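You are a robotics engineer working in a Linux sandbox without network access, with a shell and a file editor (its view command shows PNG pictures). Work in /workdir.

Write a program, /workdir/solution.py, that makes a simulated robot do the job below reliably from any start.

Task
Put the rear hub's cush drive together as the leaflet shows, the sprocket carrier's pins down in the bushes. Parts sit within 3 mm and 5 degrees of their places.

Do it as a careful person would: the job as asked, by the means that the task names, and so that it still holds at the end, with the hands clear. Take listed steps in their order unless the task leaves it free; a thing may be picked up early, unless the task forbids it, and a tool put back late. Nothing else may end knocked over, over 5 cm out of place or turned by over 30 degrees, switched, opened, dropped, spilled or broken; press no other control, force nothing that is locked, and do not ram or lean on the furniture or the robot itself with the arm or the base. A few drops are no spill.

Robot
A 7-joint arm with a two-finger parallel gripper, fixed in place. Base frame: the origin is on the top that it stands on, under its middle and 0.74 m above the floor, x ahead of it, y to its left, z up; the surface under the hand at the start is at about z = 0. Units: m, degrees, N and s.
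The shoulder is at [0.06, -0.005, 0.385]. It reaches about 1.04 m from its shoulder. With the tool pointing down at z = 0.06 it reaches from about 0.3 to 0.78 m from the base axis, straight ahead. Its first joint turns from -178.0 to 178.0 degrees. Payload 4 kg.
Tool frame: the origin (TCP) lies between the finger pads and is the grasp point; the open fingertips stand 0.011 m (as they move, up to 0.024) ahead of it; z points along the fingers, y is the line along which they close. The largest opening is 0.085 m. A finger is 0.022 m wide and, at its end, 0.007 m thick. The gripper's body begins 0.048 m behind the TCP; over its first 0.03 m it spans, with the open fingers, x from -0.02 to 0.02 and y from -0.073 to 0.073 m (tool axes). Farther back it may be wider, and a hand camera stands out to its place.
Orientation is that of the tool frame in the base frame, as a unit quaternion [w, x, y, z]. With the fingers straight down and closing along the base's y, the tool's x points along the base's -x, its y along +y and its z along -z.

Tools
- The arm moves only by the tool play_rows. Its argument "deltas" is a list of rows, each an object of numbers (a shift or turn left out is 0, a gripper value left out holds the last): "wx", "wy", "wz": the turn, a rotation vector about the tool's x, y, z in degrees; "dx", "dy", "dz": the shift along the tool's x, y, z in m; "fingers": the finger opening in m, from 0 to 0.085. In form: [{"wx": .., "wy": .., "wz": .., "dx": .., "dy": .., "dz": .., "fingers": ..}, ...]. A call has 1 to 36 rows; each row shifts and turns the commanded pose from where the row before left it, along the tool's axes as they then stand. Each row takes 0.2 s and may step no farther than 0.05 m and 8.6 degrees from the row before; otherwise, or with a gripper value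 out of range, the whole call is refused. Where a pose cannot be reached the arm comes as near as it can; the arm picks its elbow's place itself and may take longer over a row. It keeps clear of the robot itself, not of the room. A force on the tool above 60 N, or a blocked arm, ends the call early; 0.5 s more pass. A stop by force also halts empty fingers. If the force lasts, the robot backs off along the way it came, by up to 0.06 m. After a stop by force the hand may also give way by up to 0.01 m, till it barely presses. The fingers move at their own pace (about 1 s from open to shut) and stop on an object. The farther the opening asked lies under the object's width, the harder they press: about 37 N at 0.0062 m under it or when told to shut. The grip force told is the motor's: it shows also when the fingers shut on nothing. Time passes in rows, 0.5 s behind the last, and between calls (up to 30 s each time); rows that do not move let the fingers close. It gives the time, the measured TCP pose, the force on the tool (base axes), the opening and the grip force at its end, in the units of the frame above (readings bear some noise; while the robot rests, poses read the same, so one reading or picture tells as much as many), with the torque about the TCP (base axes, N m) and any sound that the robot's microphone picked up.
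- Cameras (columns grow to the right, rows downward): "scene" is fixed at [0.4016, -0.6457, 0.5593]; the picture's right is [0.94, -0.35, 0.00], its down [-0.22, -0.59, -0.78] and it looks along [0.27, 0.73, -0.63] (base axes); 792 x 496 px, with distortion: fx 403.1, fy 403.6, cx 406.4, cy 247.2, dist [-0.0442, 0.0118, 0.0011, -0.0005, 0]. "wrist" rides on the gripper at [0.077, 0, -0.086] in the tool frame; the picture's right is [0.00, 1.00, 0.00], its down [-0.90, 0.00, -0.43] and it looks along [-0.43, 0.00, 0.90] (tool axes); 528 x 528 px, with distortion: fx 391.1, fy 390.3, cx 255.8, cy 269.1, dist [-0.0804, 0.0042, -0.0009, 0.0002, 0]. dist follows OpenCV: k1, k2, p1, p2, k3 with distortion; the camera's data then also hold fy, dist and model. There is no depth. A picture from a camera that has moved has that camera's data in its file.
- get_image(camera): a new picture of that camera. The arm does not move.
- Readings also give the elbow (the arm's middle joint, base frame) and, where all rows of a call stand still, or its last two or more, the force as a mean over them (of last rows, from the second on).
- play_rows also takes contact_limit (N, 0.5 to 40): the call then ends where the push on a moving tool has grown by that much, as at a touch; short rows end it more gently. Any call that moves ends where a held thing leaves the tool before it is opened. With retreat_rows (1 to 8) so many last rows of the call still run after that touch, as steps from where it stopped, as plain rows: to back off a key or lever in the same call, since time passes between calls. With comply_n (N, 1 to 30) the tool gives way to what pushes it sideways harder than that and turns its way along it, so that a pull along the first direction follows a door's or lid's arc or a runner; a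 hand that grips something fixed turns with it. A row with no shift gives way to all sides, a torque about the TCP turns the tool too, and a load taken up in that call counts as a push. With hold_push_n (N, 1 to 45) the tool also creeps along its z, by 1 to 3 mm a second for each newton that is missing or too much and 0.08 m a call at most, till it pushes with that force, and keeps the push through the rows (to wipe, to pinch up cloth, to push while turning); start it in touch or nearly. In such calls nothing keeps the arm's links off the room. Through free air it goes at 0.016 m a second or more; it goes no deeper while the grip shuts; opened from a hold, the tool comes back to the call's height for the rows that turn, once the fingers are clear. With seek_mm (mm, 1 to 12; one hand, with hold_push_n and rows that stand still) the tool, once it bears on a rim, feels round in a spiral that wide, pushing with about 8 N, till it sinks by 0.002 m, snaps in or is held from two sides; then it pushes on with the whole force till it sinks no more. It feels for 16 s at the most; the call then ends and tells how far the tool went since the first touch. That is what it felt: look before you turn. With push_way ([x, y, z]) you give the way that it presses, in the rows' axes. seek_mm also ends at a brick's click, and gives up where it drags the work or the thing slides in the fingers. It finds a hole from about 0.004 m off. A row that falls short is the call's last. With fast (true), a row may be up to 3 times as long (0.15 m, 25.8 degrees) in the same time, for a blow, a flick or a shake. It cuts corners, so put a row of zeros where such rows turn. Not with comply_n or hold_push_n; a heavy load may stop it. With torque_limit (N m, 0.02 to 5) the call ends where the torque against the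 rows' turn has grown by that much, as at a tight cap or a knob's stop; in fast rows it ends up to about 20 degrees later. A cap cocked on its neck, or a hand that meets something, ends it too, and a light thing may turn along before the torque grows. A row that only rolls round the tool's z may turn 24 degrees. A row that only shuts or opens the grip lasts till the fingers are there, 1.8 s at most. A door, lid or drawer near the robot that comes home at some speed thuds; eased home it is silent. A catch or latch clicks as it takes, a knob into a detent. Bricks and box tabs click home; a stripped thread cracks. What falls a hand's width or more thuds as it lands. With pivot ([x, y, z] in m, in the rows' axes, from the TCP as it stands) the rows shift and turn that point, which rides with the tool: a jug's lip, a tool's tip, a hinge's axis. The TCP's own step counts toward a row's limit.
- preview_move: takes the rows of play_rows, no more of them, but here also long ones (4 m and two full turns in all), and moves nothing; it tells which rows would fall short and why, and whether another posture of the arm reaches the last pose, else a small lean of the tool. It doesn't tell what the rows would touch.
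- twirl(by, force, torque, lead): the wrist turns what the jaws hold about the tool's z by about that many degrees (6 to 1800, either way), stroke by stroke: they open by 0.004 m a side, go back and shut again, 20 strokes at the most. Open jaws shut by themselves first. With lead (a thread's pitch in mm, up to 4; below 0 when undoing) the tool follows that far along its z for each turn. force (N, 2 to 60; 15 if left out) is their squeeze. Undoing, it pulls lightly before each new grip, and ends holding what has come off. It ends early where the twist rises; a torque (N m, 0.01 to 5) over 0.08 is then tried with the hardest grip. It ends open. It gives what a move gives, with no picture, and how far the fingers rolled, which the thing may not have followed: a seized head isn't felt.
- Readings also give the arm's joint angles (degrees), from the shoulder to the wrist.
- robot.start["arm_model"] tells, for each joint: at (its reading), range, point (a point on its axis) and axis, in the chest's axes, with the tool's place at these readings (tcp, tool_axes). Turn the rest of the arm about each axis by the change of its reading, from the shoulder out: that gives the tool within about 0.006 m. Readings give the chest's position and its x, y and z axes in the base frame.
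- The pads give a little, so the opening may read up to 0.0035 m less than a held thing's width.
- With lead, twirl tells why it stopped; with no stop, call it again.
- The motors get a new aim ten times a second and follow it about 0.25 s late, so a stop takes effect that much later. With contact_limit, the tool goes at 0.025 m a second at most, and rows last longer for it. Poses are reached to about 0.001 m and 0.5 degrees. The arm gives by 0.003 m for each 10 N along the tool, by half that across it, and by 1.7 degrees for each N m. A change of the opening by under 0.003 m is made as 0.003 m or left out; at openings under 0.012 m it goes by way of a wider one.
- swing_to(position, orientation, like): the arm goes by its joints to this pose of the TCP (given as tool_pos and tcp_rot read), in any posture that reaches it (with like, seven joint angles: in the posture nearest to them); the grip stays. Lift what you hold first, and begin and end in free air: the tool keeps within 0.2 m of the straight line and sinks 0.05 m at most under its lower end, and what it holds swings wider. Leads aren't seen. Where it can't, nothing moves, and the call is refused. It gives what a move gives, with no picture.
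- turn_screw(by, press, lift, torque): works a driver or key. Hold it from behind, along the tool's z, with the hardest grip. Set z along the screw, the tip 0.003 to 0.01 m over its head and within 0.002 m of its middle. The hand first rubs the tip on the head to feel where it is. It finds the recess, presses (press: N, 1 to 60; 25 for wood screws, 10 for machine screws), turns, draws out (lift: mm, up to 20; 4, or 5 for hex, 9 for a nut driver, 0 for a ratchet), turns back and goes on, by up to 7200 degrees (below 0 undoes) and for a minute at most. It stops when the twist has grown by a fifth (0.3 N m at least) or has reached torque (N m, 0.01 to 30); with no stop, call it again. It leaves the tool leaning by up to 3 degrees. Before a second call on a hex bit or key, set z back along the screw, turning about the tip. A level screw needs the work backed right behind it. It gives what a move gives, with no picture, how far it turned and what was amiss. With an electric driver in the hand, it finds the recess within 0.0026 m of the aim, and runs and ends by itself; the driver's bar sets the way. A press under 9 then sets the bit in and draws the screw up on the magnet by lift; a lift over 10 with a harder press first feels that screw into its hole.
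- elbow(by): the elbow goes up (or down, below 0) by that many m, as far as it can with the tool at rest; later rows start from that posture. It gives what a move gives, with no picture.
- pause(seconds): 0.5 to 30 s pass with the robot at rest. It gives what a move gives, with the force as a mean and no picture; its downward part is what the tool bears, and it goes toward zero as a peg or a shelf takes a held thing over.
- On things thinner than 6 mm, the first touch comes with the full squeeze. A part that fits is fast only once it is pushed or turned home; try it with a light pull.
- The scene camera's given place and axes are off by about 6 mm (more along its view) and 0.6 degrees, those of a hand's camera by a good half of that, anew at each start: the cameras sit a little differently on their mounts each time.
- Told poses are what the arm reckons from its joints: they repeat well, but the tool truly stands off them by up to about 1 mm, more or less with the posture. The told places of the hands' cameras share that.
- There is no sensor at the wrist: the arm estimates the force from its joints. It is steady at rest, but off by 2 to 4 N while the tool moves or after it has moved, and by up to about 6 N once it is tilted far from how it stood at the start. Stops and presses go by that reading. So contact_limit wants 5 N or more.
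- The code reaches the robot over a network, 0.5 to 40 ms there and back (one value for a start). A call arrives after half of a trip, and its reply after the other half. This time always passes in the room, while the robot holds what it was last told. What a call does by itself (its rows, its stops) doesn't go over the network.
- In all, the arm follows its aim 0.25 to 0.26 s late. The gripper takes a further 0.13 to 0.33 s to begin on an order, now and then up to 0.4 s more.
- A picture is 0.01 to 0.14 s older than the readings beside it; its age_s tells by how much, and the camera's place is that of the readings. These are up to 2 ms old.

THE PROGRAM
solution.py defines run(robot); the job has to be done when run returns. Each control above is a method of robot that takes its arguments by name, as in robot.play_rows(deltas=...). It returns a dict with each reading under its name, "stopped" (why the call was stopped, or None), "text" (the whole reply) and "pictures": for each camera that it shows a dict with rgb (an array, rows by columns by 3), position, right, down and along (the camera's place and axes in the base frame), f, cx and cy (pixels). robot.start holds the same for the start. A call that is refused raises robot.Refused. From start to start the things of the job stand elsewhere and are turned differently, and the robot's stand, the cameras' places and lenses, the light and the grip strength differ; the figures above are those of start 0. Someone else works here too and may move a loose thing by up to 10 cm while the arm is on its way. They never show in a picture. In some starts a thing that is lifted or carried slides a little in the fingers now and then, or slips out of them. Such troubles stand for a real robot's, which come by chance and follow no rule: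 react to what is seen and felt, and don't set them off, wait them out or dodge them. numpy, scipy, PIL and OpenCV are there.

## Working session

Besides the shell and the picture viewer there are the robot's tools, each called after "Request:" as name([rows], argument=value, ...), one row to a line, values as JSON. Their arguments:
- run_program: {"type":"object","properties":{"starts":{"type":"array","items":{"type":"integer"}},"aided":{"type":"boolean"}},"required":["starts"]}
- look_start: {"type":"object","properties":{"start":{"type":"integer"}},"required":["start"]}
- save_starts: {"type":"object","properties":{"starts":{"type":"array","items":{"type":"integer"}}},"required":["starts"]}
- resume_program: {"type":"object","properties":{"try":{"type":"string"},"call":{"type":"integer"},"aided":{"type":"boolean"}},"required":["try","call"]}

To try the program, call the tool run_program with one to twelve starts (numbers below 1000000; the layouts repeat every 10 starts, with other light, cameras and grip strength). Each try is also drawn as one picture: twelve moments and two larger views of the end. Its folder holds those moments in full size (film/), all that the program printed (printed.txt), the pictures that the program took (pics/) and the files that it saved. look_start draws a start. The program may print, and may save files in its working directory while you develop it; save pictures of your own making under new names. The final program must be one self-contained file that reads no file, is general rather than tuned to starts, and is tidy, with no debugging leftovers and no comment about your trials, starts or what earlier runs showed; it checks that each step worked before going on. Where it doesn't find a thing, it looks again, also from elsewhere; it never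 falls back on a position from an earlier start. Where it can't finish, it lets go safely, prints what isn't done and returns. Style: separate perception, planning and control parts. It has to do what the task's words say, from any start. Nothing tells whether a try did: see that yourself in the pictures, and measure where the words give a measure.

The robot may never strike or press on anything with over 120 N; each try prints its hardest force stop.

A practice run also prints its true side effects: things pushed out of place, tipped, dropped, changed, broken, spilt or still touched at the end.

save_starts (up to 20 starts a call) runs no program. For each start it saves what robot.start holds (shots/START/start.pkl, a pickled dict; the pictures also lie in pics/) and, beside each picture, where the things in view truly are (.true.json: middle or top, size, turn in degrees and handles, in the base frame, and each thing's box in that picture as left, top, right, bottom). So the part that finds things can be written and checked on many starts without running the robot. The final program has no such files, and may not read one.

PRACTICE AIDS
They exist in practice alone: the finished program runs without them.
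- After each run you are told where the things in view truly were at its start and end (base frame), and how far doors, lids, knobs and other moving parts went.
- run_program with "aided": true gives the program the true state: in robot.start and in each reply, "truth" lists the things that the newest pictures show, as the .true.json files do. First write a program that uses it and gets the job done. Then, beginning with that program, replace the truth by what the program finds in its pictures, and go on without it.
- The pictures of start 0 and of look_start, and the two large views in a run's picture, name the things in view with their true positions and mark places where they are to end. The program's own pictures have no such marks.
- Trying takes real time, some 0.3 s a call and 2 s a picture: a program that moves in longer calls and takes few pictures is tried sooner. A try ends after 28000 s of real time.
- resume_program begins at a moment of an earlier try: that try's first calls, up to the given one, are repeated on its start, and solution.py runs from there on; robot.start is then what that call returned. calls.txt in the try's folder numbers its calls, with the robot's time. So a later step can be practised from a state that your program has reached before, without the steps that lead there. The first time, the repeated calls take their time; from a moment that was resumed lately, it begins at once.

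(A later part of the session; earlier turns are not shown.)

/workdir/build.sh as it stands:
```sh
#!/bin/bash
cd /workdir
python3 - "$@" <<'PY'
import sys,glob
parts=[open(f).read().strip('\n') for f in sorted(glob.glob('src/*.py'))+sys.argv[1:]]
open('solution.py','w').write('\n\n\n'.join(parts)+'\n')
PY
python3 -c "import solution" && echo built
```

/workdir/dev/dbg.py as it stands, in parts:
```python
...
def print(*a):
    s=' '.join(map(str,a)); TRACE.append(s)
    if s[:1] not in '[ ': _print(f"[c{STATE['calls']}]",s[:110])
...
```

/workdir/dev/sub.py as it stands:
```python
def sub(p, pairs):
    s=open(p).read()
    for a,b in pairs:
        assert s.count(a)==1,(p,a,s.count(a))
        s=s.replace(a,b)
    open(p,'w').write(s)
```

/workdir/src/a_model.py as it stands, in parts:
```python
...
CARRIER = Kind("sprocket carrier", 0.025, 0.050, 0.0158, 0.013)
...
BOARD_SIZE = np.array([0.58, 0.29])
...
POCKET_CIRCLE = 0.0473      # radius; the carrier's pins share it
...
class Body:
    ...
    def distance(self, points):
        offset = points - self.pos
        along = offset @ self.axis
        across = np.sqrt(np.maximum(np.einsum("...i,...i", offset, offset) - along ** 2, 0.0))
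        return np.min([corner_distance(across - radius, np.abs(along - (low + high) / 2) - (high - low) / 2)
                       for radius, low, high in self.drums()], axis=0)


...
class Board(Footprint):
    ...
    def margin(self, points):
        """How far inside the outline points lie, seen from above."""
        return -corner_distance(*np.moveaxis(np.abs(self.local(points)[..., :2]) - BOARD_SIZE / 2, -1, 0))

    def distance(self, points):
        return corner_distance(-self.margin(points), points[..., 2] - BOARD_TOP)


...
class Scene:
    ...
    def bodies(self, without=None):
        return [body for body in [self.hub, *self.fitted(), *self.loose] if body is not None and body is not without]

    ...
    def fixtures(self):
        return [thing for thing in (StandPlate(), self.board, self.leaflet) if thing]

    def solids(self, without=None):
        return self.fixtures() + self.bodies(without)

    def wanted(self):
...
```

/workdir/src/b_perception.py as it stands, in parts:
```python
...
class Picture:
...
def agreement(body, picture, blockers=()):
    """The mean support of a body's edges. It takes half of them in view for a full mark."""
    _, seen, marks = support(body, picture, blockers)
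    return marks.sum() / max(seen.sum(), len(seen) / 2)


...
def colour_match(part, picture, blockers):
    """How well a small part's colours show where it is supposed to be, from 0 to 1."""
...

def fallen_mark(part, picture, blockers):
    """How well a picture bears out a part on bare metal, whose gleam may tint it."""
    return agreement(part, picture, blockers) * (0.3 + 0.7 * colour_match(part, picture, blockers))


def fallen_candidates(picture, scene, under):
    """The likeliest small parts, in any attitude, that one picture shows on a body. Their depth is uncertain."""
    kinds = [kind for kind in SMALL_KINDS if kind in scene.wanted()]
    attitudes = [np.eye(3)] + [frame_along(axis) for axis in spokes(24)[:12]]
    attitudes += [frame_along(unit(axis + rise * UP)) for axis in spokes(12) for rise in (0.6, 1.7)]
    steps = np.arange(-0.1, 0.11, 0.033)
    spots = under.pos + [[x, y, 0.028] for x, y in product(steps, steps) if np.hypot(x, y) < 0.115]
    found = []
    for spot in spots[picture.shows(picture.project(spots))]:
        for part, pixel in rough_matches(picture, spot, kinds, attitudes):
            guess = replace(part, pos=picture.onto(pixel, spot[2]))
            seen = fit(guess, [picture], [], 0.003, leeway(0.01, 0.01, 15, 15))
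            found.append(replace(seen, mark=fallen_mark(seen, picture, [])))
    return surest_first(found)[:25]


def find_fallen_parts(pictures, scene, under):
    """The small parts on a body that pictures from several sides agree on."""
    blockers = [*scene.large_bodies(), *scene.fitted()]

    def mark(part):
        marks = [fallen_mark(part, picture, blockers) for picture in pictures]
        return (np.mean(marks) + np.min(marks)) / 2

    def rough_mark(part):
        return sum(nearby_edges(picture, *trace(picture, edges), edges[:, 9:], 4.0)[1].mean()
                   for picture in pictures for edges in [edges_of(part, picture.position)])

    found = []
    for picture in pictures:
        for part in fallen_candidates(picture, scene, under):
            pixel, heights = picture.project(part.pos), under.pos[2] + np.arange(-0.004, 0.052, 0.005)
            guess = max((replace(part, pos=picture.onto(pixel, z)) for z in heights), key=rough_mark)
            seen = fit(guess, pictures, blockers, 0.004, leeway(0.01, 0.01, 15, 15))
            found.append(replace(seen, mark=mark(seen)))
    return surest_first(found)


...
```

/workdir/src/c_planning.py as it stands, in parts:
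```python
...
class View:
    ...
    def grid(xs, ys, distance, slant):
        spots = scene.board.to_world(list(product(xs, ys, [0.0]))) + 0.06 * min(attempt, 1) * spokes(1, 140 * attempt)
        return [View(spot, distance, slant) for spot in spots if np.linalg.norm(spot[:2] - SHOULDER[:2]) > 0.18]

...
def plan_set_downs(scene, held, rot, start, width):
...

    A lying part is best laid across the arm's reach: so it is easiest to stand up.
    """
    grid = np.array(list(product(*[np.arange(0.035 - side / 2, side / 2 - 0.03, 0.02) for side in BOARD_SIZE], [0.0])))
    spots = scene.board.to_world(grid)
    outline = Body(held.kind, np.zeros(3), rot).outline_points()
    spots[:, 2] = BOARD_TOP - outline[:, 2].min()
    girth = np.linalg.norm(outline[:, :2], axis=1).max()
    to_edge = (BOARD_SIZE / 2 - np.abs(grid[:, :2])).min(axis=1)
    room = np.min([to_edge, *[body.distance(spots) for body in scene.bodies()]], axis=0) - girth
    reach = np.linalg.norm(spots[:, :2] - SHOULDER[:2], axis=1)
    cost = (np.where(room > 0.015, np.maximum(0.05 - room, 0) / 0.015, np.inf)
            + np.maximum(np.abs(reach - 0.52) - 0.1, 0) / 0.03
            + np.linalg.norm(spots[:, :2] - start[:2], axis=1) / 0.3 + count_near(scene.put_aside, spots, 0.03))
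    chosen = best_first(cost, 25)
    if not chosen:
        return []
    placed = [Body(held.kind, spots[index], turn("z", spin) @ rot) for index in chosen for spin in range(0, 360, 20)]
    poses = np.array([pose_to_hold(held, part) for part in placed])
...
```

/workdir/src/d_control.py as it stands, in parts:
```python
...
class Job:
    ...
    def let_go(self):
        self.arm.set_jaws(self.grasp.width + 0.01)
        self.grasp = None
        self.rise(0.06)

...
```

```bash
cd /workdir; cat src/d_control.py
```

```text
# =============================================================================
# Control
# =============================================================================

class Setback(Exception):
    """A step did not work out; the job looks again and retries."""


class Arm:
    """Moves the tool along ways of poses and keeps track of the commanded pose."""

    def __init__(self, robot):
        self.robot = robot
        self.reading = robot.start
        position, axes = self.frame
        self.aim = as_poses(position, axes, near=azimuth(position) + self.reading["joint angles"][6] - 180)
        self.mount = np.zeros(6)    # error of the hand camera's told place
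        self.stalls = 0             # moves in a row that have stopped short

    @property
    def frame(self):
        w, x, y, z = self.reading["tcp_rot"]
        return np.array(self.reading["tool_pos"], float), Rotation.from_quat([x, y, z, w]).as_matrix()

    @property
    def pose(self):
        return as_poses(*self.frame, near=self.aim[3])

    @property
    def opening(self):
        return self.reading["width"]

    @property
    def cramped(self):
        """Whether the arm keeps stopping short, or its wrist has rolled over so that its joints have little room."""
        roll, bend = self.reading["joint angles"][4:6]
        return self.stalls >= 2 or (abs(roll) > 90 and bend < -5)

    @staticmethod
    def rows(poses):
        axes = tool_axes(poses)
        shifts = np.einsum("nij,ni->nj", axes[:-1], np.diff(poses[:, :3], axis=0))
        turns = Rotation.from_matrix(np.swapaxes(axes[:-1], 1, 2) @ axes[1:]).as_rotvec(degrees=True)
        return [dict(zip(("dx", "dy", "dz", "wx", "wy", "wz"), map(float, row))) for row in np.hstack([shifts, turns])]

    def play(self, rows, **options):
        try:
            self.reading = self.robot.play_rows(deltas=rows, **options)
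        except self.robot.Refused as refusal:
            self.aim = self.pose
            raise Setback(f"a move was refused ({refusal})") from refusal

    def can_follow(self, way):
        poses = steps_between([self.aim, *way], 0.5, 25)
        if len(poses) < 2:
            return True
        try:
            return "fall short" not in self.robot.preview_move(deltas=self.rows(poses[:37]))["text"]
        except self.robot.Refused:
            return False

    def follow(self, way, stride=0.04, opening=None):
        """Move through free air, easing at each corner. Raises a Setback short of the end."""
        poses = [self.aim]
        for pose in way:
            leg = steps_between([poses[-1], pose], stride, 7.5)[1:]
            if len(leg):
                poses += [(poses[-1] + leg[0]) / 2, *leg[:-1], leg[-2:].mean(axis=0), pose, pose]
        poses = np.array(poses + [poses[-1]])
        for first in range(0, len(poses) - 1, 36):
            part = poses[first:first + 37]
            rows = self.rows(part)
            if opening is not None:
                rows[0]["fingers"] = float(opening)
            self.play(rows)
            self.aim = part[-1].copy()
            miss = self.pose - self.aim
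            if self.reading["stopped"] or np.linalg.norm(miss[:3]) > 0.005 or np.abs(miss[3:]).max() > 2.5:
                self.aim = self.pose
                self.stalls += 1
                raise Setback(f"the arm stopped short ({self.reading['stopped'] or 'out of reach'})")
            self.aim += 0.3 * miss
        self.stalls = 0

    def feel(self, goal, force=8.0):
        """Move slowly and straight to a pose. Tells whether something stopped the tool first."""
        start = self.aim
        length = np.linalg.norm(goal[:3] - start[:3])
        poses = np.linspace(start, goal, min(int(length / 0.003) + 2, 37))
        self.play(self.rows(poses), contact_limit=force)
        share = (self.frame[0] - start[:3]) @ unit(goal[:3] - start[:3]) / max(length, 1e-6)
        stopped = bool(self.reading["stopped"]) or (1 - share) * length > 0.004
        self.aim = start + np.clip(share, 0, 1) * (goal - start) if stopped else goal.copy()
        return stopped

    def seek(self):
        """Bear down lightly and feel round for a hole, then take the force off again."""
        down = -UP @ tool_axes(self.aim)
        self.play([{"dx": 0.0}] * 8, hold_push_n=10, push_way=down.tolist(), seek_mm=3)
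        for _ in range(6):
            push = self.reading["wrist_force"][2]
            if push < 4:
                break
            self.play([dict(zip(("dx", "dy", "dz"), map(float, -0.0003 * push * down)))])
        self.aim = self.pose

    def swing(self, pose, joint_angles):
        """Go to a pose by the joints, in the posture nearest to some joint angles."""
        x, y, z, w = Rotation.from_matrix(tool_axes(pose)).as_quat()
        with suppress(self.robot.Refused):
            self.reading = self.robot.swing_to(position=pose[:3].tolist(), orientation=[w, x, y, z], like=joint_angles)
            self.aim, self.stalls = as_poses(*self.frame, near=pose[3]), 0

    def set_jaws(self, opening):
        self.play([{"fingers": float(np.clip(opening, 0.0, FULL_OPENING))}])

    def raise_elbow(self, allowed_sag):
        """Bring the elbow back up, away from the bench, if it has drifted down."""
        sag = elbow_and_wrist(self.aim)[0][2] - self.reading["elbow"][2]
        if sag > allowed_sag:
            with suppress(self.robot.Refused):
                self.reading = self.robot.elbow(by=float(sag))

    def look(self):
        data = self.robot.get_image(camera="wrist")["pictures"]["wrist"]
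        return Picture(data, self.mount, hand=(*self.frame, self.opening))


class Job:
    """The steps of the assembly, each checked before the next."""

    SETBACKS = 10       # in a row, before giving up
    HOVER = 0.012

    def __init__(self, robot):
        self.arm = Arm(robot)
        self.scene = Scene()
        self.grasp = None
        self.vain_searches = 0
        self.doubted = []       # places where a close look did not show what was expected

    # --- moving -------------------------------------------------------------

    def travel(self, goals, openings=None, onward=lambda index: []):
        """Go to the first goal that has a clear way, also for the moves onward from it. Tells which."""
        held = self.grasp.held if self.grasp else None
        if goals and not held and self.arm.cramped:
            self.straighten_arm()
        for allowed_sag in (0.04, 0.005) if goals else ():
            self.arm.raise_elbow(allowed_sag)
            for index, goal in enumerate(goals):
                jaws = openings[index] if openings else None
                way = plan_route(self.scene, self.arm.aim, goal, max(self.arm.opening, jaws or 0.0), held)
                if way is not None and self.arm.can_follow(way[1:] + onward(index)):
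                    self.arm.follow(way[1:], stride=0.025 if held else 0.04, opening=jaws)
                    return index
        raise Setback("there is no clear way to the next pose")

    def rise(self, by):
        """Go straight up, drawing in towards the shoulder where the arm is at its full stretch."""
        goal = shifted(self.arm.aim, by * UP)
        if not np.isfinite(strain(goal, slack=1)):
            goal = backed_off(shifted(self.arm.aim, by / 2 * UP), by / 2)
        if by > 0.003:
            self.arm.follow([goal], stride=0.012)

    def straighten_arm(self):
        """Go up above everything on the bench and bring the arm back to its usual posture there."""
        pose, joint_angles = rest_pose(self.arm.aim)
        for _ in range(6):
            with suppress(Setback):
                self.rise(min(pose[2] - self.arm.aim[2], 0.08))
        if self.arm.aim[2] > SWING_FLOOR:
            self.arm.swing(pose, joint_angles)

    def pictures(self, views):
        """Pictures from those of the views that can be reached."""
        for view in views:
            goals = plan_views(self.scene, view, self.arm.aim)
            try:
                self.travel(goals, [FULL_OPENING] * len(goals))
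            except Setback:
                continue
            yield self.arm.look()

    # --- finding things -----------------------------------------------------

    def find_bench(self):
        """Find the hub, the board under it and the leaflet from high up. Gives the pictures that show them."""
        self.straighten_arm()
        arc = SHOULDER * [1, 1, 0] + 0.42 * spokes(9, azimuth(self.arm.aim))[[0, 1, -1, 2, -2, 3, -3]]
        for first in self.pictures(View(spot, 0.55) for spot in arc):
            guess, pictures, hub, board, leaflet = find_hub(first), [first], None, None, None
            headings = azimuth(guess.pos) + np.array([-100, -260, -180]) if guess else []
            for picture in self.pictures(View(guess.pos, 0.55, 0, heading) for heading in headings):
                pictures.append(picture)
                hub = find_hub(picture) or hub
                if hub and len(pictures) > 2:
                    board = find_board(pictures, hub)
                    leaflet = board and find_leaflet(pictures, board)
                if leaflet:
                    break
            if board:
                self.scene.hub, self.scene.board, self.scene.leaflet = hub, board, leaflet
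                return pictures
        raise Setback("the hub and its board were not found")

    def calibrate_camera(self):
        """Look at the hub from all round to learn how the hand camera truly sits. Gives the pictures."""
        pictures, centre = [], self.scene.hub.pos
        wishes = ((-290, 0.24), (-215, 0.2), (-140, 0.24), (-65, 0.2), (-180, 0.3), (-100, 0.3), (-260, 0.3))
        views = [View(centre, distance, 17, azimuth(centre) + heading) for heading, distance in wishes]
        for picture in self.pictures(views):
            pictures.append(picture)
            hub = calibrate(pictures, self.scene.hub) if len(pictures) >= 4 else None
            if hub:
                self.scene.hub = hub
                return pictures
        raise Setback("the hand camera could not be calibrated on the hub")

    def survey(self):
        """Learn where everything stands."""
        scene = self.scene
        pictures = self.find_bench() + self.calibrate_camera()
        scene.board = find_board(pictures, scene.hub) or scene.board
        scene.leaflet = find_leaflet(pictures, scene.board) or scene.leaflet
        update_seats(pictures, scene, range(len(scene.seats)), needed=2)
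        for picture in pictures:
            self.observe(picture)
        self.search(lambda: not scene.missing())

    def observe(self, picture):
        update_parts(picture, self.scene)

    def look_at(self, view):
        for picture in self.pictures([view]):
            self.observe(picture)

    def doubt(self, body, complaint):
        """Raise a Setback as a close look does not show a body, unless it has twice been found there again."""
        if count_near(self.doubted, body.pos, 0.01) < 2:
            self.doubted.append(body.pos)
            raise Setback(f"the {body.kind.name} {complaint}")

    def locate_hub(self):
        """Measure the hub from above, and look for it from farther off if it has been moved."""
        for picture in self.pictures(View(self.scene.hub.pos, distance) for distance in (0.27, 0.42)):
            if follow_hub(picture, self.scene) or find_moved_hub(picture, self.scene):
                return

    def inspect(self, body):
        """Look at the hub or the carrier from three sides for what has fallen into a seat or lies on top."""
        scene, centre = self.scene, body.pos + 0.025 * UP
        middle = azimuth(centre) - 180
        headings = sorted([middle - 105, middle, middle + 105], reverse=bool(self.arm.aim[3] > middle))
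        pictures = list(self.pictures(View(centre, 0.21, 20, heading) for heading in headings))
        for picture in pictures:
            register(picture, body, scene.fitted())
        update_seats(pictures, scene, range(len(scene.seats)), needed=2)
        for picture in pictures:
            self.observe(picture)
        if len(pictures) > 1:
            update_fallen_parts(pictures, scene, body)

    def search(self, find):
        """Look over the bench, the nearest views of each round first, until find() gives something."""
        found = find()
        for views in plan_search(self.scene, self.vain_searches):
            while views and not found:
                views.sort(key=lambda view: np.linalg.norm(view.target[:2] - self.arm.aim[:2]))
                self.look_at(views.pop(0))
                found = find()
        self.vain_searches += not found
        return found

    def confirm(self, indices):
        """Look at the hub, from other sides if need be, until these seats are seen to hold their parts."""
        self.scene.filled -= indices
        centre = np.append(self.scene.hub.pos[:2], self.scene.seats[max(indices)].target.pos[2])
        views = [View(centre, 0.2, 20, self.arm.aim[3] + swing) for swing in (0, 90, -90)]
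        for picture in chain([self.arm.look()], self.pictures(views)):
            update_seats([picture], self.scene, indices, needed=1)
            if indices <= self.scene.filled:
                return
        raise Setback(f"the {self.scene.wanted()[0].name} is not down in its seat")

    # --- handling -----------------------------------------------------------

    def approach(self, part, purpose):
        """Bring the hand close to a part, looking at it again from there. Gives the part and its grasp."""
        for _ in range(3):
            grasps = plan_grasps(self.scene, part, purpose, self.arm.aim)
            grasp = grasps[self.travel([backed_off(g.pose, STANDOFF) for g in grasps], [g.opening for g in grasps],
                                       lambda i: [grasps[i].pose, shifted(grasps[i].pose, 0.03 * UP)])]
            self.observe(self.arm.look())
            planned, part = part, self.scene.recognise(part)
            if part is None:
                self.scene.misgrips.append(grasp.pose)
                self.doubt(planned, "is not as it was seen")
                self.scene.loose.append(part := planned)
            grasp = grasp.following(planned, part)
            way_in = steps_between([self.arm.aim, grasp.pose], 0.01, 5)
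            room = clearance(self.scene, way_in, grasp.opening, without=part).min()
            if np.linalg.norm(part.pos - planned.pos) < 0.008 and room > 0.001:
                return part, grasp
        self.scene.misgrips.append(grasp.pose)
        raise Setback(f"there is no clear grasp on the {part.kind.name}")

    def close_on(self, part, grasp):
        """Put the fingers round a part, check in a picture that it is between them, and shut them on it."""
        self.arm.follow([backed_off(grasp.pose, 0.04)], stride=0.012)
        if self.arm.feel(grasp.pose) and np.linalg.norm(self.arm.aim[:3] - grasp.pose[:3]) > 0.003:
            raise Setback(f"the hand met something on its way to the {part.kind.name}")
        picture, blockers = self.arm.look(), self.scene.solids(without=part)
        seen = measure_at_rest(part, picture, blockers)
        if seen is None and share_in_view(part, picture, blockers) > 0.5:
            self.doubt(part, "is not between the fingers")
        pose = grasp.following(part, seen or part).pose
        if np.linalg.norm(pose[:2] - self.arm.pose[:2]) > 0.0015:
            self.arm.feel(pose)
        self.arm.set_jaws(0.0)
        if not -0.004 < self.arm.opening - grasp.width < 0.003:
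            self.arm.set_jaws(grasp.opening)
            raise Setback(f"the jaws did not shut on the {part.kind.name}")

    def pick(self, part, purpose):
        part, grasp = self.approach(part, purpose)
        try:
            self.close_on(part, grasp)
        except Setback:
            self.scene.misgrips.append(grasp.pose)
            self.arm.follow([backed_off(self.arm.aim, 0.03)], stride=0.012)
            raise
        self.scene.loose.remove(part)
        self.grasp = grasp
        self.rise(0.05)

    @property
    def holding(self):
        return self.grasp is not None and self.arm.opening > self.grasp.width - 0.004

    @property
    def held_part(self):
        """The held part in the base frame."""
        if not self.holding:
            raise Setback(f"the {self.grasp.held.kind.name} slipped out of the fingers")
        return self.grasp.held.out_of(*self.arm.frame)

    def check_hold(self):
        """Measure how the part sits in the hand now. Gives the picture."""
        picture = self.arm.look()
        self.grasp.held = measure_in_hand(self.held_part, picture) or self.grasp.held
        return picture

    def let_go(self):
        self.arm.set_jaws(self.grasp.width + 0.01)
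        self.grasp = None
        self.rise(0.06)

    def set_down(self, upright):
        """Rest the held part on a free spot of the board, on end or lying as it is."""
        held, width = self.grasp.held, self.grasp.width
        poses = plan_set_downs(self.scene, held, np.eye(3), self.arm.aim, width) if upright else []
        poses = poses or plan_set_downs(self.scene, held, self.held_part.rot, self.arm.aim, width)
        pose = poses[self.travel([shifted(pose, 0.025 * UP) for pose in poses], onward=lambda i: [poses[i]])]
        target = held.out_of(pose[:3], tool_axes(pose))
        self.check_hold()
        pose = pose_to_hold(self.grasp.held, target, near=pose[3])
        self.arm.follow([shifted(pose, 0.012 * UP)], stride=0.012)
        self.arm.feel(shifted(pose, -0.004 * UP), force=6)
        self.scene.loose.append(replace(target, pos=np.append(self.held_part.pos[:2], target.pos[2])))
        if target.tilt > 30:
            self.scene.put_aside.append(target.pos)
        self.let_go()

    def free_hand(self):
        """Put down what is held, on a free spot or else straight below, and lift the open hand."""
        if self.holding:
            with suppress(Setback):
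                self.set_down(upright=True)
        for _ in range(4):
            if not self.holding or self.arm.feel(shifted(self.arm.aim, -0.1 * UP), force=6):
                break
        if self.grasp:
            self.let_go()

    def line_up(self, index):
        """Bring the held part just over its seat, measuring both in the same picture."""
        scene, kind = self.scene, self.grasp.held.kind
        for _ in range(4):
            picture = self.check_hold()
            part = self.held_part
            if kind is not CARRIER and not follow_hub(picture, scene, [part]):
                self.doubt(scene.hub, "is not where it was")
            seat = scene.seats[index]
            centre = seat.target.pos[:2]
            spin = part.yaw + (wrap(seat.target.yaw - part.yaw, 72) if kind is CARRIER else 0.0)
            target = Body(kind, np.append(centre, seat.mouth + 0.005 + kind.length / 2), turn("z", spin))
            pose = pose_to_hold(self.grasp.held, target, near=self.arm.aim[3])
            if np.linalg.norm(part.pos[:2] - centre) < 0.003 and part.tilt < 3:
                return self.arm.follow([pose], stride=0.006)
            self.arm.follow([shifted(pose, (self.HOVER - 0.005) * UP)], stride=0.006)
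        raise Setback(f"the {kind.name} could not be lined up with its seat")

    def insert(self, index):
        """Lower the held part into its seat as far as the fingers allow, and let go of it."""
        kind, seat = self.grasp.held.kind, self.scene.seats[index]
        hovers = plan_hovers(self.scene, self.grasp.held, seat, self.arm.aim, self.grasp.width, self.HOVER)
        self.travel(hovers, onward=lambda i: [shifted(hovers[i], -0.03 * UP)])
        full = seat.mouth - (seat.target.pos[2] - kind.length / 2)
        enough = full - 0.004 if kind is CARRIER else 0.005

        def depth():
            return seat.mouth - (self.held_part.pos[2] - kind.length / 2)

        def lower():
            way = np.linspace(self.arm.aim, shifted(self.arm.aim, (depth() - full - 0.003) * UP), 40)
            free = np.cumprod(clearance(self.scene, way, self.grasp.width + 0.007) > 0.0015).sum()
            self.arm.feel(way[max(free, 1) - 1])

        for attempt in range(4):
            self.line_up(index)
            for _ in range(3):      # the rub of a chamfer stops the tool too
                if depth() < enough:
                    lower()
            if depth() < enough and attempt > 0:
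                self.arm.seek()
            if depth() >= enough:
                return self.let_go()
            self.arm.follow([shifted(self.arm.aim, (depth() + self.HOVER) * UP)], stride=0.006)
        raise Setback(f"the {kind.name} did not go into its seat")

    # --- the job ------------------------------------------------------------

    def advance(self):
        """Fill the first empty seat, or get a part ready for that."""
        scene, kind = self.scene, self.scene.wanted()[0]
        choice = self.search(lambda: kind not in scene.wanted() or plan_pick(scene, kind, self.arm.aim))
        if kind not in scene.wanted():
            return
        choice = choice or plan_pick(scene, kind, self.arm.aim, last_resort=True)
        if not choice:
            raise Setback(f"no {kind.name} was found that can be grasped")
        part, purpose = choice
        self.pick(part, purpose)
        free = scene.free_seats(kind)
        if purpose != "fit" or part.kind is not kind or not free:
            return self.set_down(upright=purpose != "shift")
        self.insert(free[0])
        self.confirm(scene.exposed(scene.filled | {free[0]}))

    def recover(self):
        """Get the hand free and clear, and see where things are now."""
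        spot = np.append(self.arm.pose[:2], 0.03)
        self.free_hand()
        with suppress(Setback):
            self.rise(0.1 - self.arm.aim[2])
        self.look_at(View(spot, 0.24))
        hub_in_doubt = np.linalg.norm(self.scene.hub.pos[:2] - spot[:2]) < 0.1 or self.scene.obstructed()
        if hub_in_doubt:
            self.locate_hub()
        for body in sorted(self.scene.platforms(), key=lambda body: np.linalg.norm(body.pos - spot)):
            if self.scene.missing() or (hub_in_doubt and body not in self.scene.loose):
                self.inspect(body)
        self.search(lambda: not self.scene.missing())

    def assemble(self):
        """Work on until all seats are filled, recovering from setbacks as long as the job gets on."""
        step, most_filled, setbacks, steps = self.survey, 0, 0, 0
        while step != self.advance or self.scene.wanted():
            try:
                step()
                step = self.advance
            except Setback as setback:
                print(f"Looking again: {setback}.")
                setbacks += 1
                step = step if step == self.survey else self.recover
            steps += 1
            if len(self.scene.filled) > most_filled:
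                most_filled, setbacks, steps = len(self.scene.filled), 0, 0
            if setbacks >= self.SETBACKS or steps >= 3 * self.SETBACKS:
                return

    def withdraw(self):
        with suppress(Setback):
            self.free_hand()
            self.rise(0.25 - self.arm.aim[2])


def run(robot):
    job = Job(robot)
    try:
        job.assemble()
    finally:
        job.withdraw()
    if job.scene.hub is None:
        print("Not done: the hub was not found, so nothing is fitted.")
    elif job.scene.wanted():
        print(f"Not done. Still to fit: {', '.join(kind.name for kind in job.scene.wanted())}.")
    else:
        print("The cush drive is together.")
```

```bash
cd /workdir; cat dev/fallen_eval.py; ps aux | grep fallen_eval | head; cat /tmp/fe.log | tail; ls -la dev/fallen.pkl; cat dev/load.py; cat dev/inject.py; cat dev/dbg.py
```

```text
exec(open('/workdir/dev/load.py').read())
import multiprocessing as mp
def groups(r):
    L=log(r); G=[]; cur=[]
    for l in L:
        if l['tag'].endswith('inspect') and (not cur or len(cur)<3): cur.append(l)
        else:
            if len(cur)>1: G.append(cur)
            cur=[l] if l['tag'].endswith('inspect') else []
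    return G
def work(r):
    cv2.setNumThreads(1)
    out=[]
    for g in groups(r)[:12]:
        l=g[-1]
        if not l['truth']: continue
        s=Scene(); s.hub=B(l['hub']); s.board=Board(*l['board']); s.leaflet=l['leaflet'] and Leaflet(*l['leaflet']); s.filled=set(l['filled']); s.loose=[B(b) for b in l['loose'] if b[0]==CARRIER.name]
        P=[pic(x,x['mount']) for x in g]
        aim=np.mean([p.onto(p.centre,.055) for p in P],axis=0)
        under=min(s.platforms(),key=lambda b:np.linalg.norm(b.pos[:2]-aim[:2]))
        for p in P: register(p,under,s.fitted())
        update_seats(P,s,range(8),2)
        if not s.wanted(): continue
        T=[np.array(t['centre']) for t in l['truth'] if t['name'] in KINDS]; TK=[t['name'] for t in l['truth'] if t['name'] in KINDS]
        bl=[*s.large_bodies(),*s.fitted()]
        for part in find_fallen_parts(P,s,under):
            if any(np.linalg.norm(part.pos-o.pos)<.022 for o in s.fitted() if o.kind in SMALL_KINDS) or any(b.distance(part.pos)<=0 for b in s.large_bodies()): continue
            d=[np.linalg.norm(t-part.pos) for t in T]; i=int(np.argmin(d))
            out.append((r,l['call'],part.kind.name,part.pos,part.tilt,d[i],TK[i],[agreement(part,p,bl) for p in P],[colour_match(part,p,bl) for p in P]))
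    return out
if __name__=='__main__':
    R=sorted(r[:-8] for pat in ('015','016','020','021','028') for r in glob.glob(f'/workdir/runs/{pat}_*/log.pkl'))
    with mp.Pool(2,maxtasksperchild=1) as pool: res=pool.map(work,R,1)
    pickle.dump(sum(res,[]),open('/workdir/dev/fallen.pkl','wb'))
agent     7819  0.0  0.0   4320  2660 ?        S    00:47   0:00 grep fallen_eval
import pickle,glob,sys,time,json
for f in ('a_model','b_perception','c_planning'): exec(open(f'/workdir/src/{f}.py').read(),globals())
np.set_printoptions(precision=3,suppress=True,linewidth=160)
KINDS={k.name:k for k in (TUBE,BUSH,SPACER,CARRIER,HUB)}
def body_of(t):
    k=KINDS[t['name']]; c=np.array(t['centre'],float)
    if k in (HUB,CARRIER): return Body(k,c,turn('z',t['yaw']+90))
    if 45<t['tilt']<135: return Body(k,c,frame_along(turn('z',t['yaw'])@[0,1.,0]))
    return Body(k,c,np.eye(3))
def B(b): return b and Body(KINDS[b[0]],b[1],b[2])
def log(run): return pickle.load(open(run+'/log.pkl','rb'))
def hand_of(l):
    w,x,y,z=l['quat']; return np.array(l['pos'],float),Rotation.from_quat([x,y,z,w]).as_matrix(),l['width']
def rgb_of(l): return cv2.imdecode(l['pic']['rgb'],1)
def pic(l,mount): return Picture(dict(l['pic'],rgb=rgb_of(l)),mount,hand_of(l))
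def truths(l): return [body_of(t) for t in l['truth'] if t['name'] in KINDS]
RUNS=sorted(r[:-8] for r in glob.glob('/workdir/runs/01[01]_*/log.pkl'))
def draw(im,p,b,col=(0,255,0),k=1):
    for u in p.project(edges_of(b,p.position)[:,:3]): cv2.circle(im,tuple((((u+.5)*k-.5)*8).astype(int)),6,col,-1,cv2.LINE_AA,3)
def sheet(ims,C,name='sheet'):
    ims=list(ims)
    while len(ims)%C: ims.append(ims[0]*0)
    cv2.imwrite(f'/workdir/pics/{name}.png',np.vstack([np.hstack(ims[i:i+C]) for i in range(0,len(ims),C)]))
def calibrated(r,L):
    import os
    if os.path.exists(r+'/mount.npy'): return np.load(r+'/mount.npy')
    m=np.zeros(6); calibrate([pic(l,m) for l in L if l['tag'] in ('calibrate_camera','find_bench')],B(L[-1]['hub'])); np.save(r+'/mount.npy',m); return m
def scene_of(r,L,l):
    s=Scene(); hub=B(L[-1]['hub']); lay=json.load(open('/workdir/dev/layouts.json'))[int(r[-1])]
    s.hub=hub; s.board=Board(hub.pos[:2]+[.035,0],90); lf=[t for t in lay if 'leaflet' in t['name']][0]
    s.leaflet=Leaflet(np.array(lf['centre'][:2])-[.094,0],lf['yaw']+90); s.filled=set(l['filled']); return s
# ---------------- fault injection (development only) ----------------
RNG=None; DROPPED=set()
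_line_up=Job.line_up
def line_up(self,index):
    global RNG
    if RNG is None: RNG=np.random.default_rng(int(abs(self.arm.robot.start['tool_pos'][0]*1e4+self.arm.robot.start['tool_pos'][1]*1e7+self.arm.mount[0]*1e9)))
    if index not in DROPPED and RNG.random()<DROP_CHANCE[index]:
        DROPPED.add(index); kind=self.grasp.held.kind
        for _ in range(50):
            off=np.append(spokes(1,RNG.uniform(0,360))[0,:2]*RNG.choice([RNG.uniform(0.002,0.012),RNG.uniform(0.012,0.08),RNG.uniform(0.012,0.08)]),RNG.uniform(0,.025))
            goal=shifted(self.arm.aim,off); up=shifted(self.arm.aim,off*[0,0,1])
            if clearance(self.scene,steps_between([up,goal],.005,5),self.grasp.width+.02,self.grasp.held).min()>0.006 and np.isfinite(strain(goal,1)): break
        self.arm.follow([up,goal],stride=.02)
        print('DROP',index,kind.name,np.round(off*1e3).tolist(),'from hub',np.round((self.held_part.pos-self.scene.hub.pos)*1e3).tolist())
        self.arm.set_jaws(self.grasp.width+.012); self.arm.reading=self.arm.robot.pause(seconds=.5)
        self.arm.follow([shifted(self.arm.aim,.03*UP)],stride=.02); self.arm.set_jaws(0.0)
        self.arm.look()
        T=[body_of(t) for t in STATE['truth'] if t['name']==kind.name]
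        print('   landed',[(np.round(np.array(t['centre'])*1e3).tolist(),t['tilt']) for t in STATE['truth'] if t['name']==kind.name and not any(np.linalg.norm(b.pos-t['centre'])<.005 for b in self.scene.bodies())])
        raise Setback('injected drop')
    return _line_up(self,index)
Job.line_up=line_up
DROP_CHANCE=[.6,.5,.2,.5,.2,.5,.7,.7]


# ---------------- debug wrapper (development only) ----------------
import pickle, time, traceback
LOG=[]; STATE={}; TRACE=[]; _print=print
def print(*a):
    s=' '.join(map(str,a)); TRACE.append(s)
    if s[:1] not in '[ ': _print(f"[c{STATE['calls']}]",s[:110])
KINDS={k.name:k for k in (TUBE,BUSH,SPACER,CARRIER,HUB)}
def body_of(t):
    k=KINDS[t['name']]; c=np.array(t['centre'],float)
    if k in (HUB,CARRIER): return Body(k,c,turn('z',t['yaw']+90))
    if 45<t['tilt']<135: return Body(k,c,frame_along(turn('z',t['yaw'])@[0,1.,0]))
    return Body(k,c,np.eye(3))
def fmt(v):
    if isinstance(v,Body): return f"{v.kind.name.split()[-1]}{np.round(v.pos*1e3,1).tolist()}t{v.tilt:.1f}"
    if isinstance(v,np.ndarray): return str(np.round(v,3).tolist())
    if callable(v): return ''
    return str(v)
def traced(cls,name):
    f=getattr(cls,name)
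    def g(self,*a,**k):
        STATE['tag']=name; STATE.setdefault('stack',[]).append(name)
        print(f"[{self.arm.reading['t']:.0f}s c{STATE['calls']}]{' '*len(STATE['stack'])}{name}",*[fmt(v) for v in a])
        try: return f(self,*a,**k)
        finally: STATE['stack'].pop()
    setattr(cls,name,g)
for n in ('find_bench','calibrate_camera','pick','set_down','insert','confirm','recover','withdraw','inspect','straighten_arm','locate_hub'): traced(Job,n)
_observe=Job.observe
def observe(self,picture,*a):
    _observe(self,picture,*a)
    msg=''
    if STATE['truth']:
        T=[body_of(t) for t in STATE['truth'] if t['name'] in KINDS]
        same=lambda c,b:c.kind is b.kind and np.linalg.norm(c.pos-b.pos)<.007 and abs(c.axis@b.axis)>.9
        msg='FALSE '+str([fmt(c) for c in self.scene.loose if not any(same(c,b) for b in T)])
    print('      observe',len(self.scene.loose),sorted(self.scene.filled),[k.name[:5] for k in self.scene.missing()],msg if len(msg)>9 else '')
Job.observe=observe
_ufp=update_fallen_parts
def update_fallen_parts(pictures,scene,under):
    t0=time.process_time(); _ufp(pictures,scene,under)
    print('      fallen',len(pictures),[fmt(p)+f'm{p.mark:.2f}' for p in scene.loose if not rests_flat(p)],sorted(scene.filled),round(time.process_time()-t0,1))
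class Spy:
    def __init__(s,robot): s.r=robot; s.start=robot.start; s.Refused=robot.Refused; s.last=robot.start; STATE['calls']=0; STATE['truth']=robot.start.get('truth'); STATE['stack']=[]
    def __getattr__(s,name):
        def f(**k):
            o=getattr(s.r,name)(**k); STATE['calls']+=1
            if name=='get_image':
                STATE['truth']=o.get('truth'); job=STATE['job']; p=dict(o['pictures'][k['camera']])
                p['rgb']=cv2.imencode('.png',p['rgb'])[1]
                B=lambda b:(b.kind.name,b.pos.copy(),b.rot.copy())
                LOG.append(dict(call=STATE['calls'],tag='/'.join(STATE['stack']),pic=p,pos=s.last['tool_pos'],quat=s.last['tcp_rot'],width=s.last['width'],t=s.last['t'],truth=o.get('truth'),
                    mount=job.arm.mount.copy(),held=B(job.grasp.held) if job.grasp else None,filled=set(job.scene.filled),loose=[B(b) for b in job.scene.loose],
                    hub=job.scene.hub and B(job.scene.hub),board=job.scene.board and (job.scene.board.xy,job.scene.board.yaw),leaflet=job.scene.leaflet and (job.scene.leaflet.xy,job.scene.leaflet.yaw)))
            elif name=='preview_move':
                if 'fall short' in o['text']: print('      preview:',o['text'][:130])
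            else:
                s.last=o
                if o['stopped'] or 'contact_limit' in k or 'hold_push_n' in k or name in ('elbow','swing_to'):
                    print('      ',name,'tcp',o['tool_pos'],'F',o['wrist_force'],'w',o['width'],'E',o['elbow'][2],'J',np.round(o['joint angles']).astype(int).tolist(),(o['stopped'] or '')[:60 if 'contact_limit' in k else 200])
                if any(w in o['text'] for w in ('thud','click','sound','heard')): print('      SOUND',o['text'][-150:])
            return o
        return f
_Job_init=Job.__init__
def _init(self,robot): _Job_init(self,robot); STATE['job']=self
Job.__init__=_init
_run=run
def run(robot):
    t0=time.time()
    try: _run(Spy(robot))
    except Exception: _print(traceback.format_exc())
    pickle.dump(LOG,open('log.pkl','wb')); open('trace.txt','w').write('\n'.join(TRACE)+'\n')
    print('real',round(time.time()-t0),'cpu',round(time.process_time()),'pictures',len(LOG))ls: cannot access 'dev/fallen.pkl': No such file or directory
```

```bash
cd /workdir; cat > /tmp/p.py <<'EOF'
exec(open('/workdir/dev/sub.py').read())
sub('/workdir/src/c_planning.py',[("""    to_edge = (BOARD_SIZE / 2 - np.abs(grid[:, :2])).min(axis=1)
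    room = np.min([to_edge, *[body.distance(spots) for body in scene.bodies()]], axis=0) - girth
""","""    footing = POCKET_CIRCLE if held.kind is CARRIER else girth
    room = np.min([scene.board.margin(spots) - footing,
                   *[thing.distance(spots) - girth for thing in scene.solids(without=scene.board)]], axis=0)
""")])
sub('/workdir/src/a_model.py',[("""        return self.fixtures() + self.bodies(without)
""","""        return [thing for thing in self.fixtures() + self.bodies() if thing is not without]
""")])
sub('/workdir/src/d_control.py',[("""                break
        if self.grasp:
            self.let_go()
""","""                break
        if self.holding:
            self.scene.loose.append(self.held_part)
        if self.grasp:
            self.let_go()
""")])
EOF
python3 /tmp/p.py; diff -r src backup/src_027; cat dev/sub.py; grep -n "carrier\|pick\|Looking\|DROP\|landed" runs/028_start708/trace.txt | head -40
```

```text
diff -r src/a_model.py backup/src_027/a_model.py
257c257
<         return [thing for thing in self.fixtures() + self.bodies() if thing is not without]
---
>         return self.fixtures() + self.bodies(without)
diff -r src/c_planning.py backup/src_027/c_planning.py
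367,369c367,368
<     footing = POCKET_CIRCLE if held.kind is CARRIER else girth
<     room = np.min([scene.board.margin(spots) - footing,
<                    *[thing.distance(spots) - girth for thing in scene.solids(without=scene.board)]], axis=0)
---
>     to_edge = (BOARD_SIZE / 2 - np.abs(grid[:, :2])).min(axis=1)
>     room = np.min([to_edge, *[body.distance(spots) for body in scene.bodies()]], axis=0) - girth
diff -r src/d_control.py backup/src_027/d_control.py
384,385d383
<         if self.holding:
<             self.scene.loose.append(self.held_part)
def sub(p, pairs):
    s=open(p).read()
    for a,b in pairs:
        assert s.count(a)==1,(p,a,s.count(a))
        s=s.replace(a,b)
    open(p,'w').write(s)
14:      observe 6 [] ['cush '] FALSE ['carrier[240.2, 152.8, 42.7]t2.8']
15:      observe 8 [] [] FALSE ['carrier[240.2, 152.8, 42.7]t2.8']
16:[76s c32] pick tube[352.2, 616.0, 13.0]t90.0 stand
17:      observe 8 [] [] FALSE ['carrier[240.2, 152.8, 42.7]t2.8']
22:Looking again: the arm stopped short (stopped in row 22: the held thing left the tool; the commanded pose is now the measured one).
25:      observe 8 [] [] FALSE ['carrier[240.2, 152.8, 42.7]t2.8']
26:[112s c49] pick tube[291.0, 581.7, 31.0]t0.0 fit
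27:      observe 8 [] [] FALSE ['carrier[240.2, 152.8, 42.7]t2.8']
30:DROP 0 brass distance tube [45.0, -26.0, 24.0] from hub [45.0, -26.0, 70.0]
31:   landed [([180.0, 200.0, 25.0], 90)]
32:Looking again: injected drop.
34:      observe 7 [] ['brass'] FALSE ['carrier[240.2, 152.8, 42.7]t2.8']
37:      observe 7 [] ['brass'] FALSE ['carrier[240.2, 152.8, 42.7]t2.8']
38:      observe 7 [] ['brass'] FALSE ['carrier[240.2, 152.8, 42.7]t2.8']
39:      observe 7 [] ['brass'] FALSE ['carrier[240.2, 152.8, 42.7]t2.8']
40:      fallen 3 ['carrier[240.2, 152.8, 42.7]t2.8m0.31'] [] 13.5
41:[160s c82]  inspect carrier[240.2, 152.8, 42.7]t2.8
46:      fallen 3 ['carrier[240.2, 152.8, 42.5]t2.9m0.43'] [] 17.4
47:      observe 7 [] ['brass'] FALSE ['carrier[239.0, 152.9, 44.2]t3.0']
48:      observe 7 [] ['brass'] FALSE ['carrier[239.0, 152.9, 44.2]t3.0']
49:      observe 6 [] ['cush ', 'brass'] FALSE ['carrier[239.0, 152.9, 44.2]t3.0']
50:      observe 6 [] ['cush ', 'brass'] FALSE ['carrier[239.0, 152.9, 44.2]t3.0']
51:      observe 6 [] ['cush ', 'brass'] FALSE ['carrier[239.0, 152.9, 44.2]t3.0', 'spacer[350.3, 338.9, 28.2]t89.5']
56:      observe 8 [] [] FALSE ['carrier[240.5, 152.5, 42.7]t3.0']
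57:      observe 8 [] [] FALSE ['carrier[240.5, 152.5, 42.7]t3.0']
58:      observe 8 [] [] FALSE ['carrier[240.5, 152.5, 42.7]t3.0']
59:      observe 8 [] [] FALSE ['carrier[240.5, 152.5, 42.7]t3.0', 'spacer[349.8, 339.9, 31.7]t89.2']
86:[423s c191] pick carrier[240.1, 151.7, 37.7]t2.7 fit
92:Looking again: there is no clear way to the next pose.
97:[470s c209]  inspect carrier[241.0, 152.2, 38.8]t2.5
101:      fallen 3 ['carrier[240.9, 152.3, 39.2]t2.7m0.43'] [] 15.9
106:      fallen 3 ['carrier[240.9, 152.3, 39.2]t2.7m0.43'] [] 12.0
140:      observe 7 [] ['brass'] FALSE ['carrier[240.6, 155.2, 42.8]t3.7']
141:      observe 7 [] ['brass'] FALSE ['carrier[239.5, 153.5, 42.8]t3.3']
177:Looking again: no brass distance tube was found that can be grasped.
180:[780s c385]  inspect carrier[240.8, 151.7, 39.5]t2.6
184:      fallen 3 ['carrier[240.8, 151.7, 39.4]t2.4m0.45'] [] 16.4
189:      fallen 3 ['carrier[240.8, 151.7, 39.4]t2.4m0.45'] [] 12.8
252:Looking again: no brass distance tube was found that can be grasped.
255:[1076s c548]  inspect carrier[241.3, 153.9, 40.7]t1.9
```

```bash
cd /workdir; for i in $(seq 1 57); do pgrep -f fallen_eval >/dev/null || break; sleep 10; done; ls -la dev/fallen.pkl; cat /tmp/fe.log
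```

```text
ls: cannot access 'dev/fallen.pkl': No such file or directory
```

```bash
cd /workdir; for i in $(seq 1 57); do pgrep -f fallen_eval >/dev/null || break; sleep 10; done; ls -la dev/fallen.pkl; cat /tmp/fe.log
```

```text
-rw-r--r-- 1 agent agent 977532 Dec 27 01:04 dev/fallen.pkl
```

```bash
cd /workdir; cat > /tmp/e.py <<'EOF'
import pickle,numpy as np
from collections import defaultdict
D=pickle.load(open('dev/fallen.pkl','rb'))
print(len(D))
def old(a,c):
    m=np.array(a)*(.3+.7*np.array(c)); return (m.mean()+m.min())/2
def mk(f): 
    return lambda a,c:(np.mean(a)+np.min(a))/2*(.3+.7*f(np.array(c)))
V={'old':old,'max':mk(np.max),'maxmean':mk(lambda c:(c.max()+c.mean())/2),'mean':mk(np.mean)}
G=defaultdict(list)
for d in D: G[d[0],d[1]].append(d)
print(len(G),'groups')
for n,f in V.items():
    TP=[];FP=[]
    for k,g in G.items():
        g=sorted(g,key=lambda d:-f(d[7],d[8])); kept=[]
        for d in g:
            m=f(d[7],d[8])
            if m<.2: break
            if any(np.linalg.norm(d[3]-o[3])<.022 for o in kept): continue
            kept.append(d)
            (TP if d[5]<.006 and d[2]==d[6] else FP).append((round(m,2),k[0][-3:],k[1],d[2][:5],round(d[5]*1e3),d[6][:5]))
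    print(n,'TP',[sum(t[0]>th for t in TP) for th in (.23,.26,.29,.32,.35)],'FP',[sum(t[0]>th for t in FP) for th in (.23,.26,.29,.32,.35)])
    print('  FP',[(float(t[0]),*t[1:]) for t in sorted(FP,reverse=True)[:12]])
    print('  TP low',[(float(t[0]),*t[1:4]) for t in sorted(TP)[:12]])
EOF
python3 /tmp/e.py
```

```text
4322
158 groups
old TP [np.int64(95), np.int64(89), np.int64(84), np.int64(82), np.int64(78)] FP [np.int64(7), np.int64(3), np.int64(0), np.int64(0), np.int64(0)]
  FP [(0.28, '416', 53, 'cush ', 20, 'rear '), (0.27, '659', 79, 'cush ', 73, 'rear '), (0.27, '415', 67, 'cush ', 22, 'rear '), (0.26, '708', 878, 'cush ', 21, 'rear '), (0.26, '708', 403, 'cush ', 22, 'rear '), (0.24, '708', 567, 'cush ', 16, 'rear '), (0.24, '705', 66, 'cush ', 21, 'rear '), (0.23, '708', 725, 'black', 44, 'sproc'), (0.23, '708', 227, 'cush ', 18, 'rear '), (0.23, '707', 67, 'cush ', 24, 'rear '), (0.23, '703', 113, 'cush ', 23, 'rear '), (0.23, '659', 141, 'cush ', 71, 'cush ')]
  TP low [(0.2, '703', 113, 'black'), (0.2, '703', 163, 'black'), (0.2, '703', 228, 'black'), (0.21, '416', 53, 'cush '), (0.21, '417', 64, 'cush '), (0.21, '655', 66, 'cush '), (0.21, '703', 397, 'black'), (0.21, '704', 322, 'black'), (0.21, '707', 67, 'cush '), (0.22, '415', 67, 'cush '), (0.22, '415', 113, 'cush '), (0.22, '653', 100, 'black')]
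max TP [np.int64(99), np.int64(94), np.int64(91), np.int64(87), np.int64(84)] FP [np.int64(9), np.int64(3), np.int64(0), np.int64(0), np.int64(0)]
  FP [(0.28, '416', 53, 'cush ', 20, 'rear '), (0.27, '659', 79, 'cush ', 73, 'rear '), (0.27, '415', 67, 'cush ', 22, 'rear '), (0.26, '708', 878, 'cush ', 21, 'rear '), (0.26, '708', 403, 'cush ', 22, 'rear '), (0.25, '708', 888, 'brass', 8, 'brass'), (0.24, '708', 567, 'cush ', 16, 'rear '), (0.24, '706', 65, 'cush ', 21, 'rear '), (0.24, '705', 66, 'cush ', 21, 'rear '), (0.23, '708', 725, 'black', 44, 'sproc'), (0.23, '708', 227, 'cush ', 18, 'rear '), (0.23, '707', 67, 'cush ', 24, 'rear ')]
  TP low [(0.2, '653', 100, 'brass'), (0.2, '703', 113, 'black'), (0.2, '703', 163, 'black'), (0.2, '703', 228, 'black'), (0.21, '416', 53, 'cush '), (0.21, '417', 64, 'cush '), (0.21, '655', 66, 'cush '), (0.21, '703', 397, 'black'), (0.22, '415', 67, 'cush '), (0.22, '415', 113, 'cush '), (0.22, '653', 100, 'black'), (0.23, '410', 61, 'cush ')]
maxmean TP [np.int64(96), np.int64(93), np.int64(88), np.int64(86), np.int64(83)] FP [np.int64(7), np.int64(3), np.int64(0), np.int64(0), np.int64(0)]
  FP [(0.28, '416', 53, 'cush ', 20, 'rear '), (0.27, '659', 79, 'cush ', 73, 'rear '), (0.27, '415', 67, 'cush ', 22, 'rear '), (0.26, '708', 878, 'cush ', 21, 'rear '), (0.26, '708', 403, 'cush ', 22, 'rear '), (0.24, '708', 567, 'cush ', 16, 'rear '), (0.24, '705', 66, 'cush ', 21, 'rear '), (0.23, '708', 888, 'brass', 8, 'brass'), (0.23, '708', 725, 'black', 44, 'sproc'), (0.23, '708', 227, 'cush ', 18, 'rear '), (0.23, '707', 67, 'cush ', 24, 'rear '), (0.23, '706', 65, 'cush ', 21, 'rear ')]
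  TP low [(0.2, '417', 480, 'black'), (0.2, '653', 259, 'black'), (0.2, '653', 359, 'black'), (0.21, '704', 322, 'black'), (0.21, '707', 67, 'cush '), (0.22, '708', 218, 'brass'), (0.22, '708', 725, 'brass'), (0.23, '410', 61, 'cush '), (0.23, '703', 163, 'cush '), (0.24, '654', 149, 'black'), (0.24, '705', 66, 'cush '), (0.26, '704', 407, 'black')]
mean TP [np.int64(93), np.int64(89), np.int64(87), np.int64(86), np.int64(80)] FP [np.int64(7), np.int64(3), np.int64(0), np.int64(0), np.int64(0)]
  FP [(0.28, '416', 53, 'cush ', 20, 'rear '), (0.27, '659', 79, 'cush ', 73, 'rear '), (0.27, '415', 67, 'cush ', 22, 'rear '), (0.26, '708', 878, 'cush ', 21, 'rear '), (0.26, '708', 403, 'cush ', 22, 'rear '), (0.24, '708', 567, 'cush ', 16, 'rear '), (0.24, '705', 66, 'cush ', 21, 'rear '), (0.23, '708', 725, 'black', 44, 'sproc'), (0.23, '708', 227, 'cush ', 18, 'rear '), (0.23, '707', 67, 'cush ', 24, 'rear '), (0.23, '706', 65, 'cush ', 21, 'rear '), (0.23, '703', 113, 'cush ', 23, 'rear ')]
  TP low [(0.21, '654', 149, 'black'), (0.22, '703', 163, 'cush '), (0.23, '410', 61, 'cush '), (0.23, '704', 142, 'black'), (0.23, '704', 210, 'black'), (0.24, '705', 66, 'cush '), (0.26, '702', 473, 'black'), (0.26, '702', 626, 'black'), (0.26, '704', 407, 'black'), (0.28, '654', 200, 'black'), (0.29, '700', 58, 'cush '), (0.31, '704', 66, 'black')]
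```

```bash
cd /workdir; cat > /tmp/p.py <<'EOF'
exec(open('/workdir/dev/sub.py').read())
sub('/workdir/src/b_perception.py',[('''def fallen_mark(part, picture, blockers):
    """How well a picture bears out a part on bare metal, whose gleam may tint it."""
    return agreement(part, picture, blockers) * (0.3 + 0.7 * colour_match(part, picture, blockers))
''','''def fallen_mark(part, pictures, blockers):
    """How well pictures bear out a part on bare metal, whose gleam may tint it from some sides."""
    marks = [agreement(part, picture, blockers) for picture in pictures]
    colour = max(colour_match(part, picture, blockers) for picture in pictures)
    return (np.mean(marks) + np.min(marks)) / 2 * (0.3 + 0.7 * colour)
'''),("mark=fallen_mark(seen, picture, [])","mark=fallen_mark(seen, [picture], [])"),
('''    def mark(part):
        marks = [fallen_mark(part, picture, blockers) for picture in pictures]
        return (np.mean(marks) + np.min(marks)) / 2

''',''),("found.append(replace(seen, mark=mark(seen)))","found.append(replace(seen, mark=fallen_mark(seen, pictures, blockers)))")])
EOF
python3 /tmp/p.py; ./build.sh dev/dbg.py dev/inject.py
```

```text
built
```

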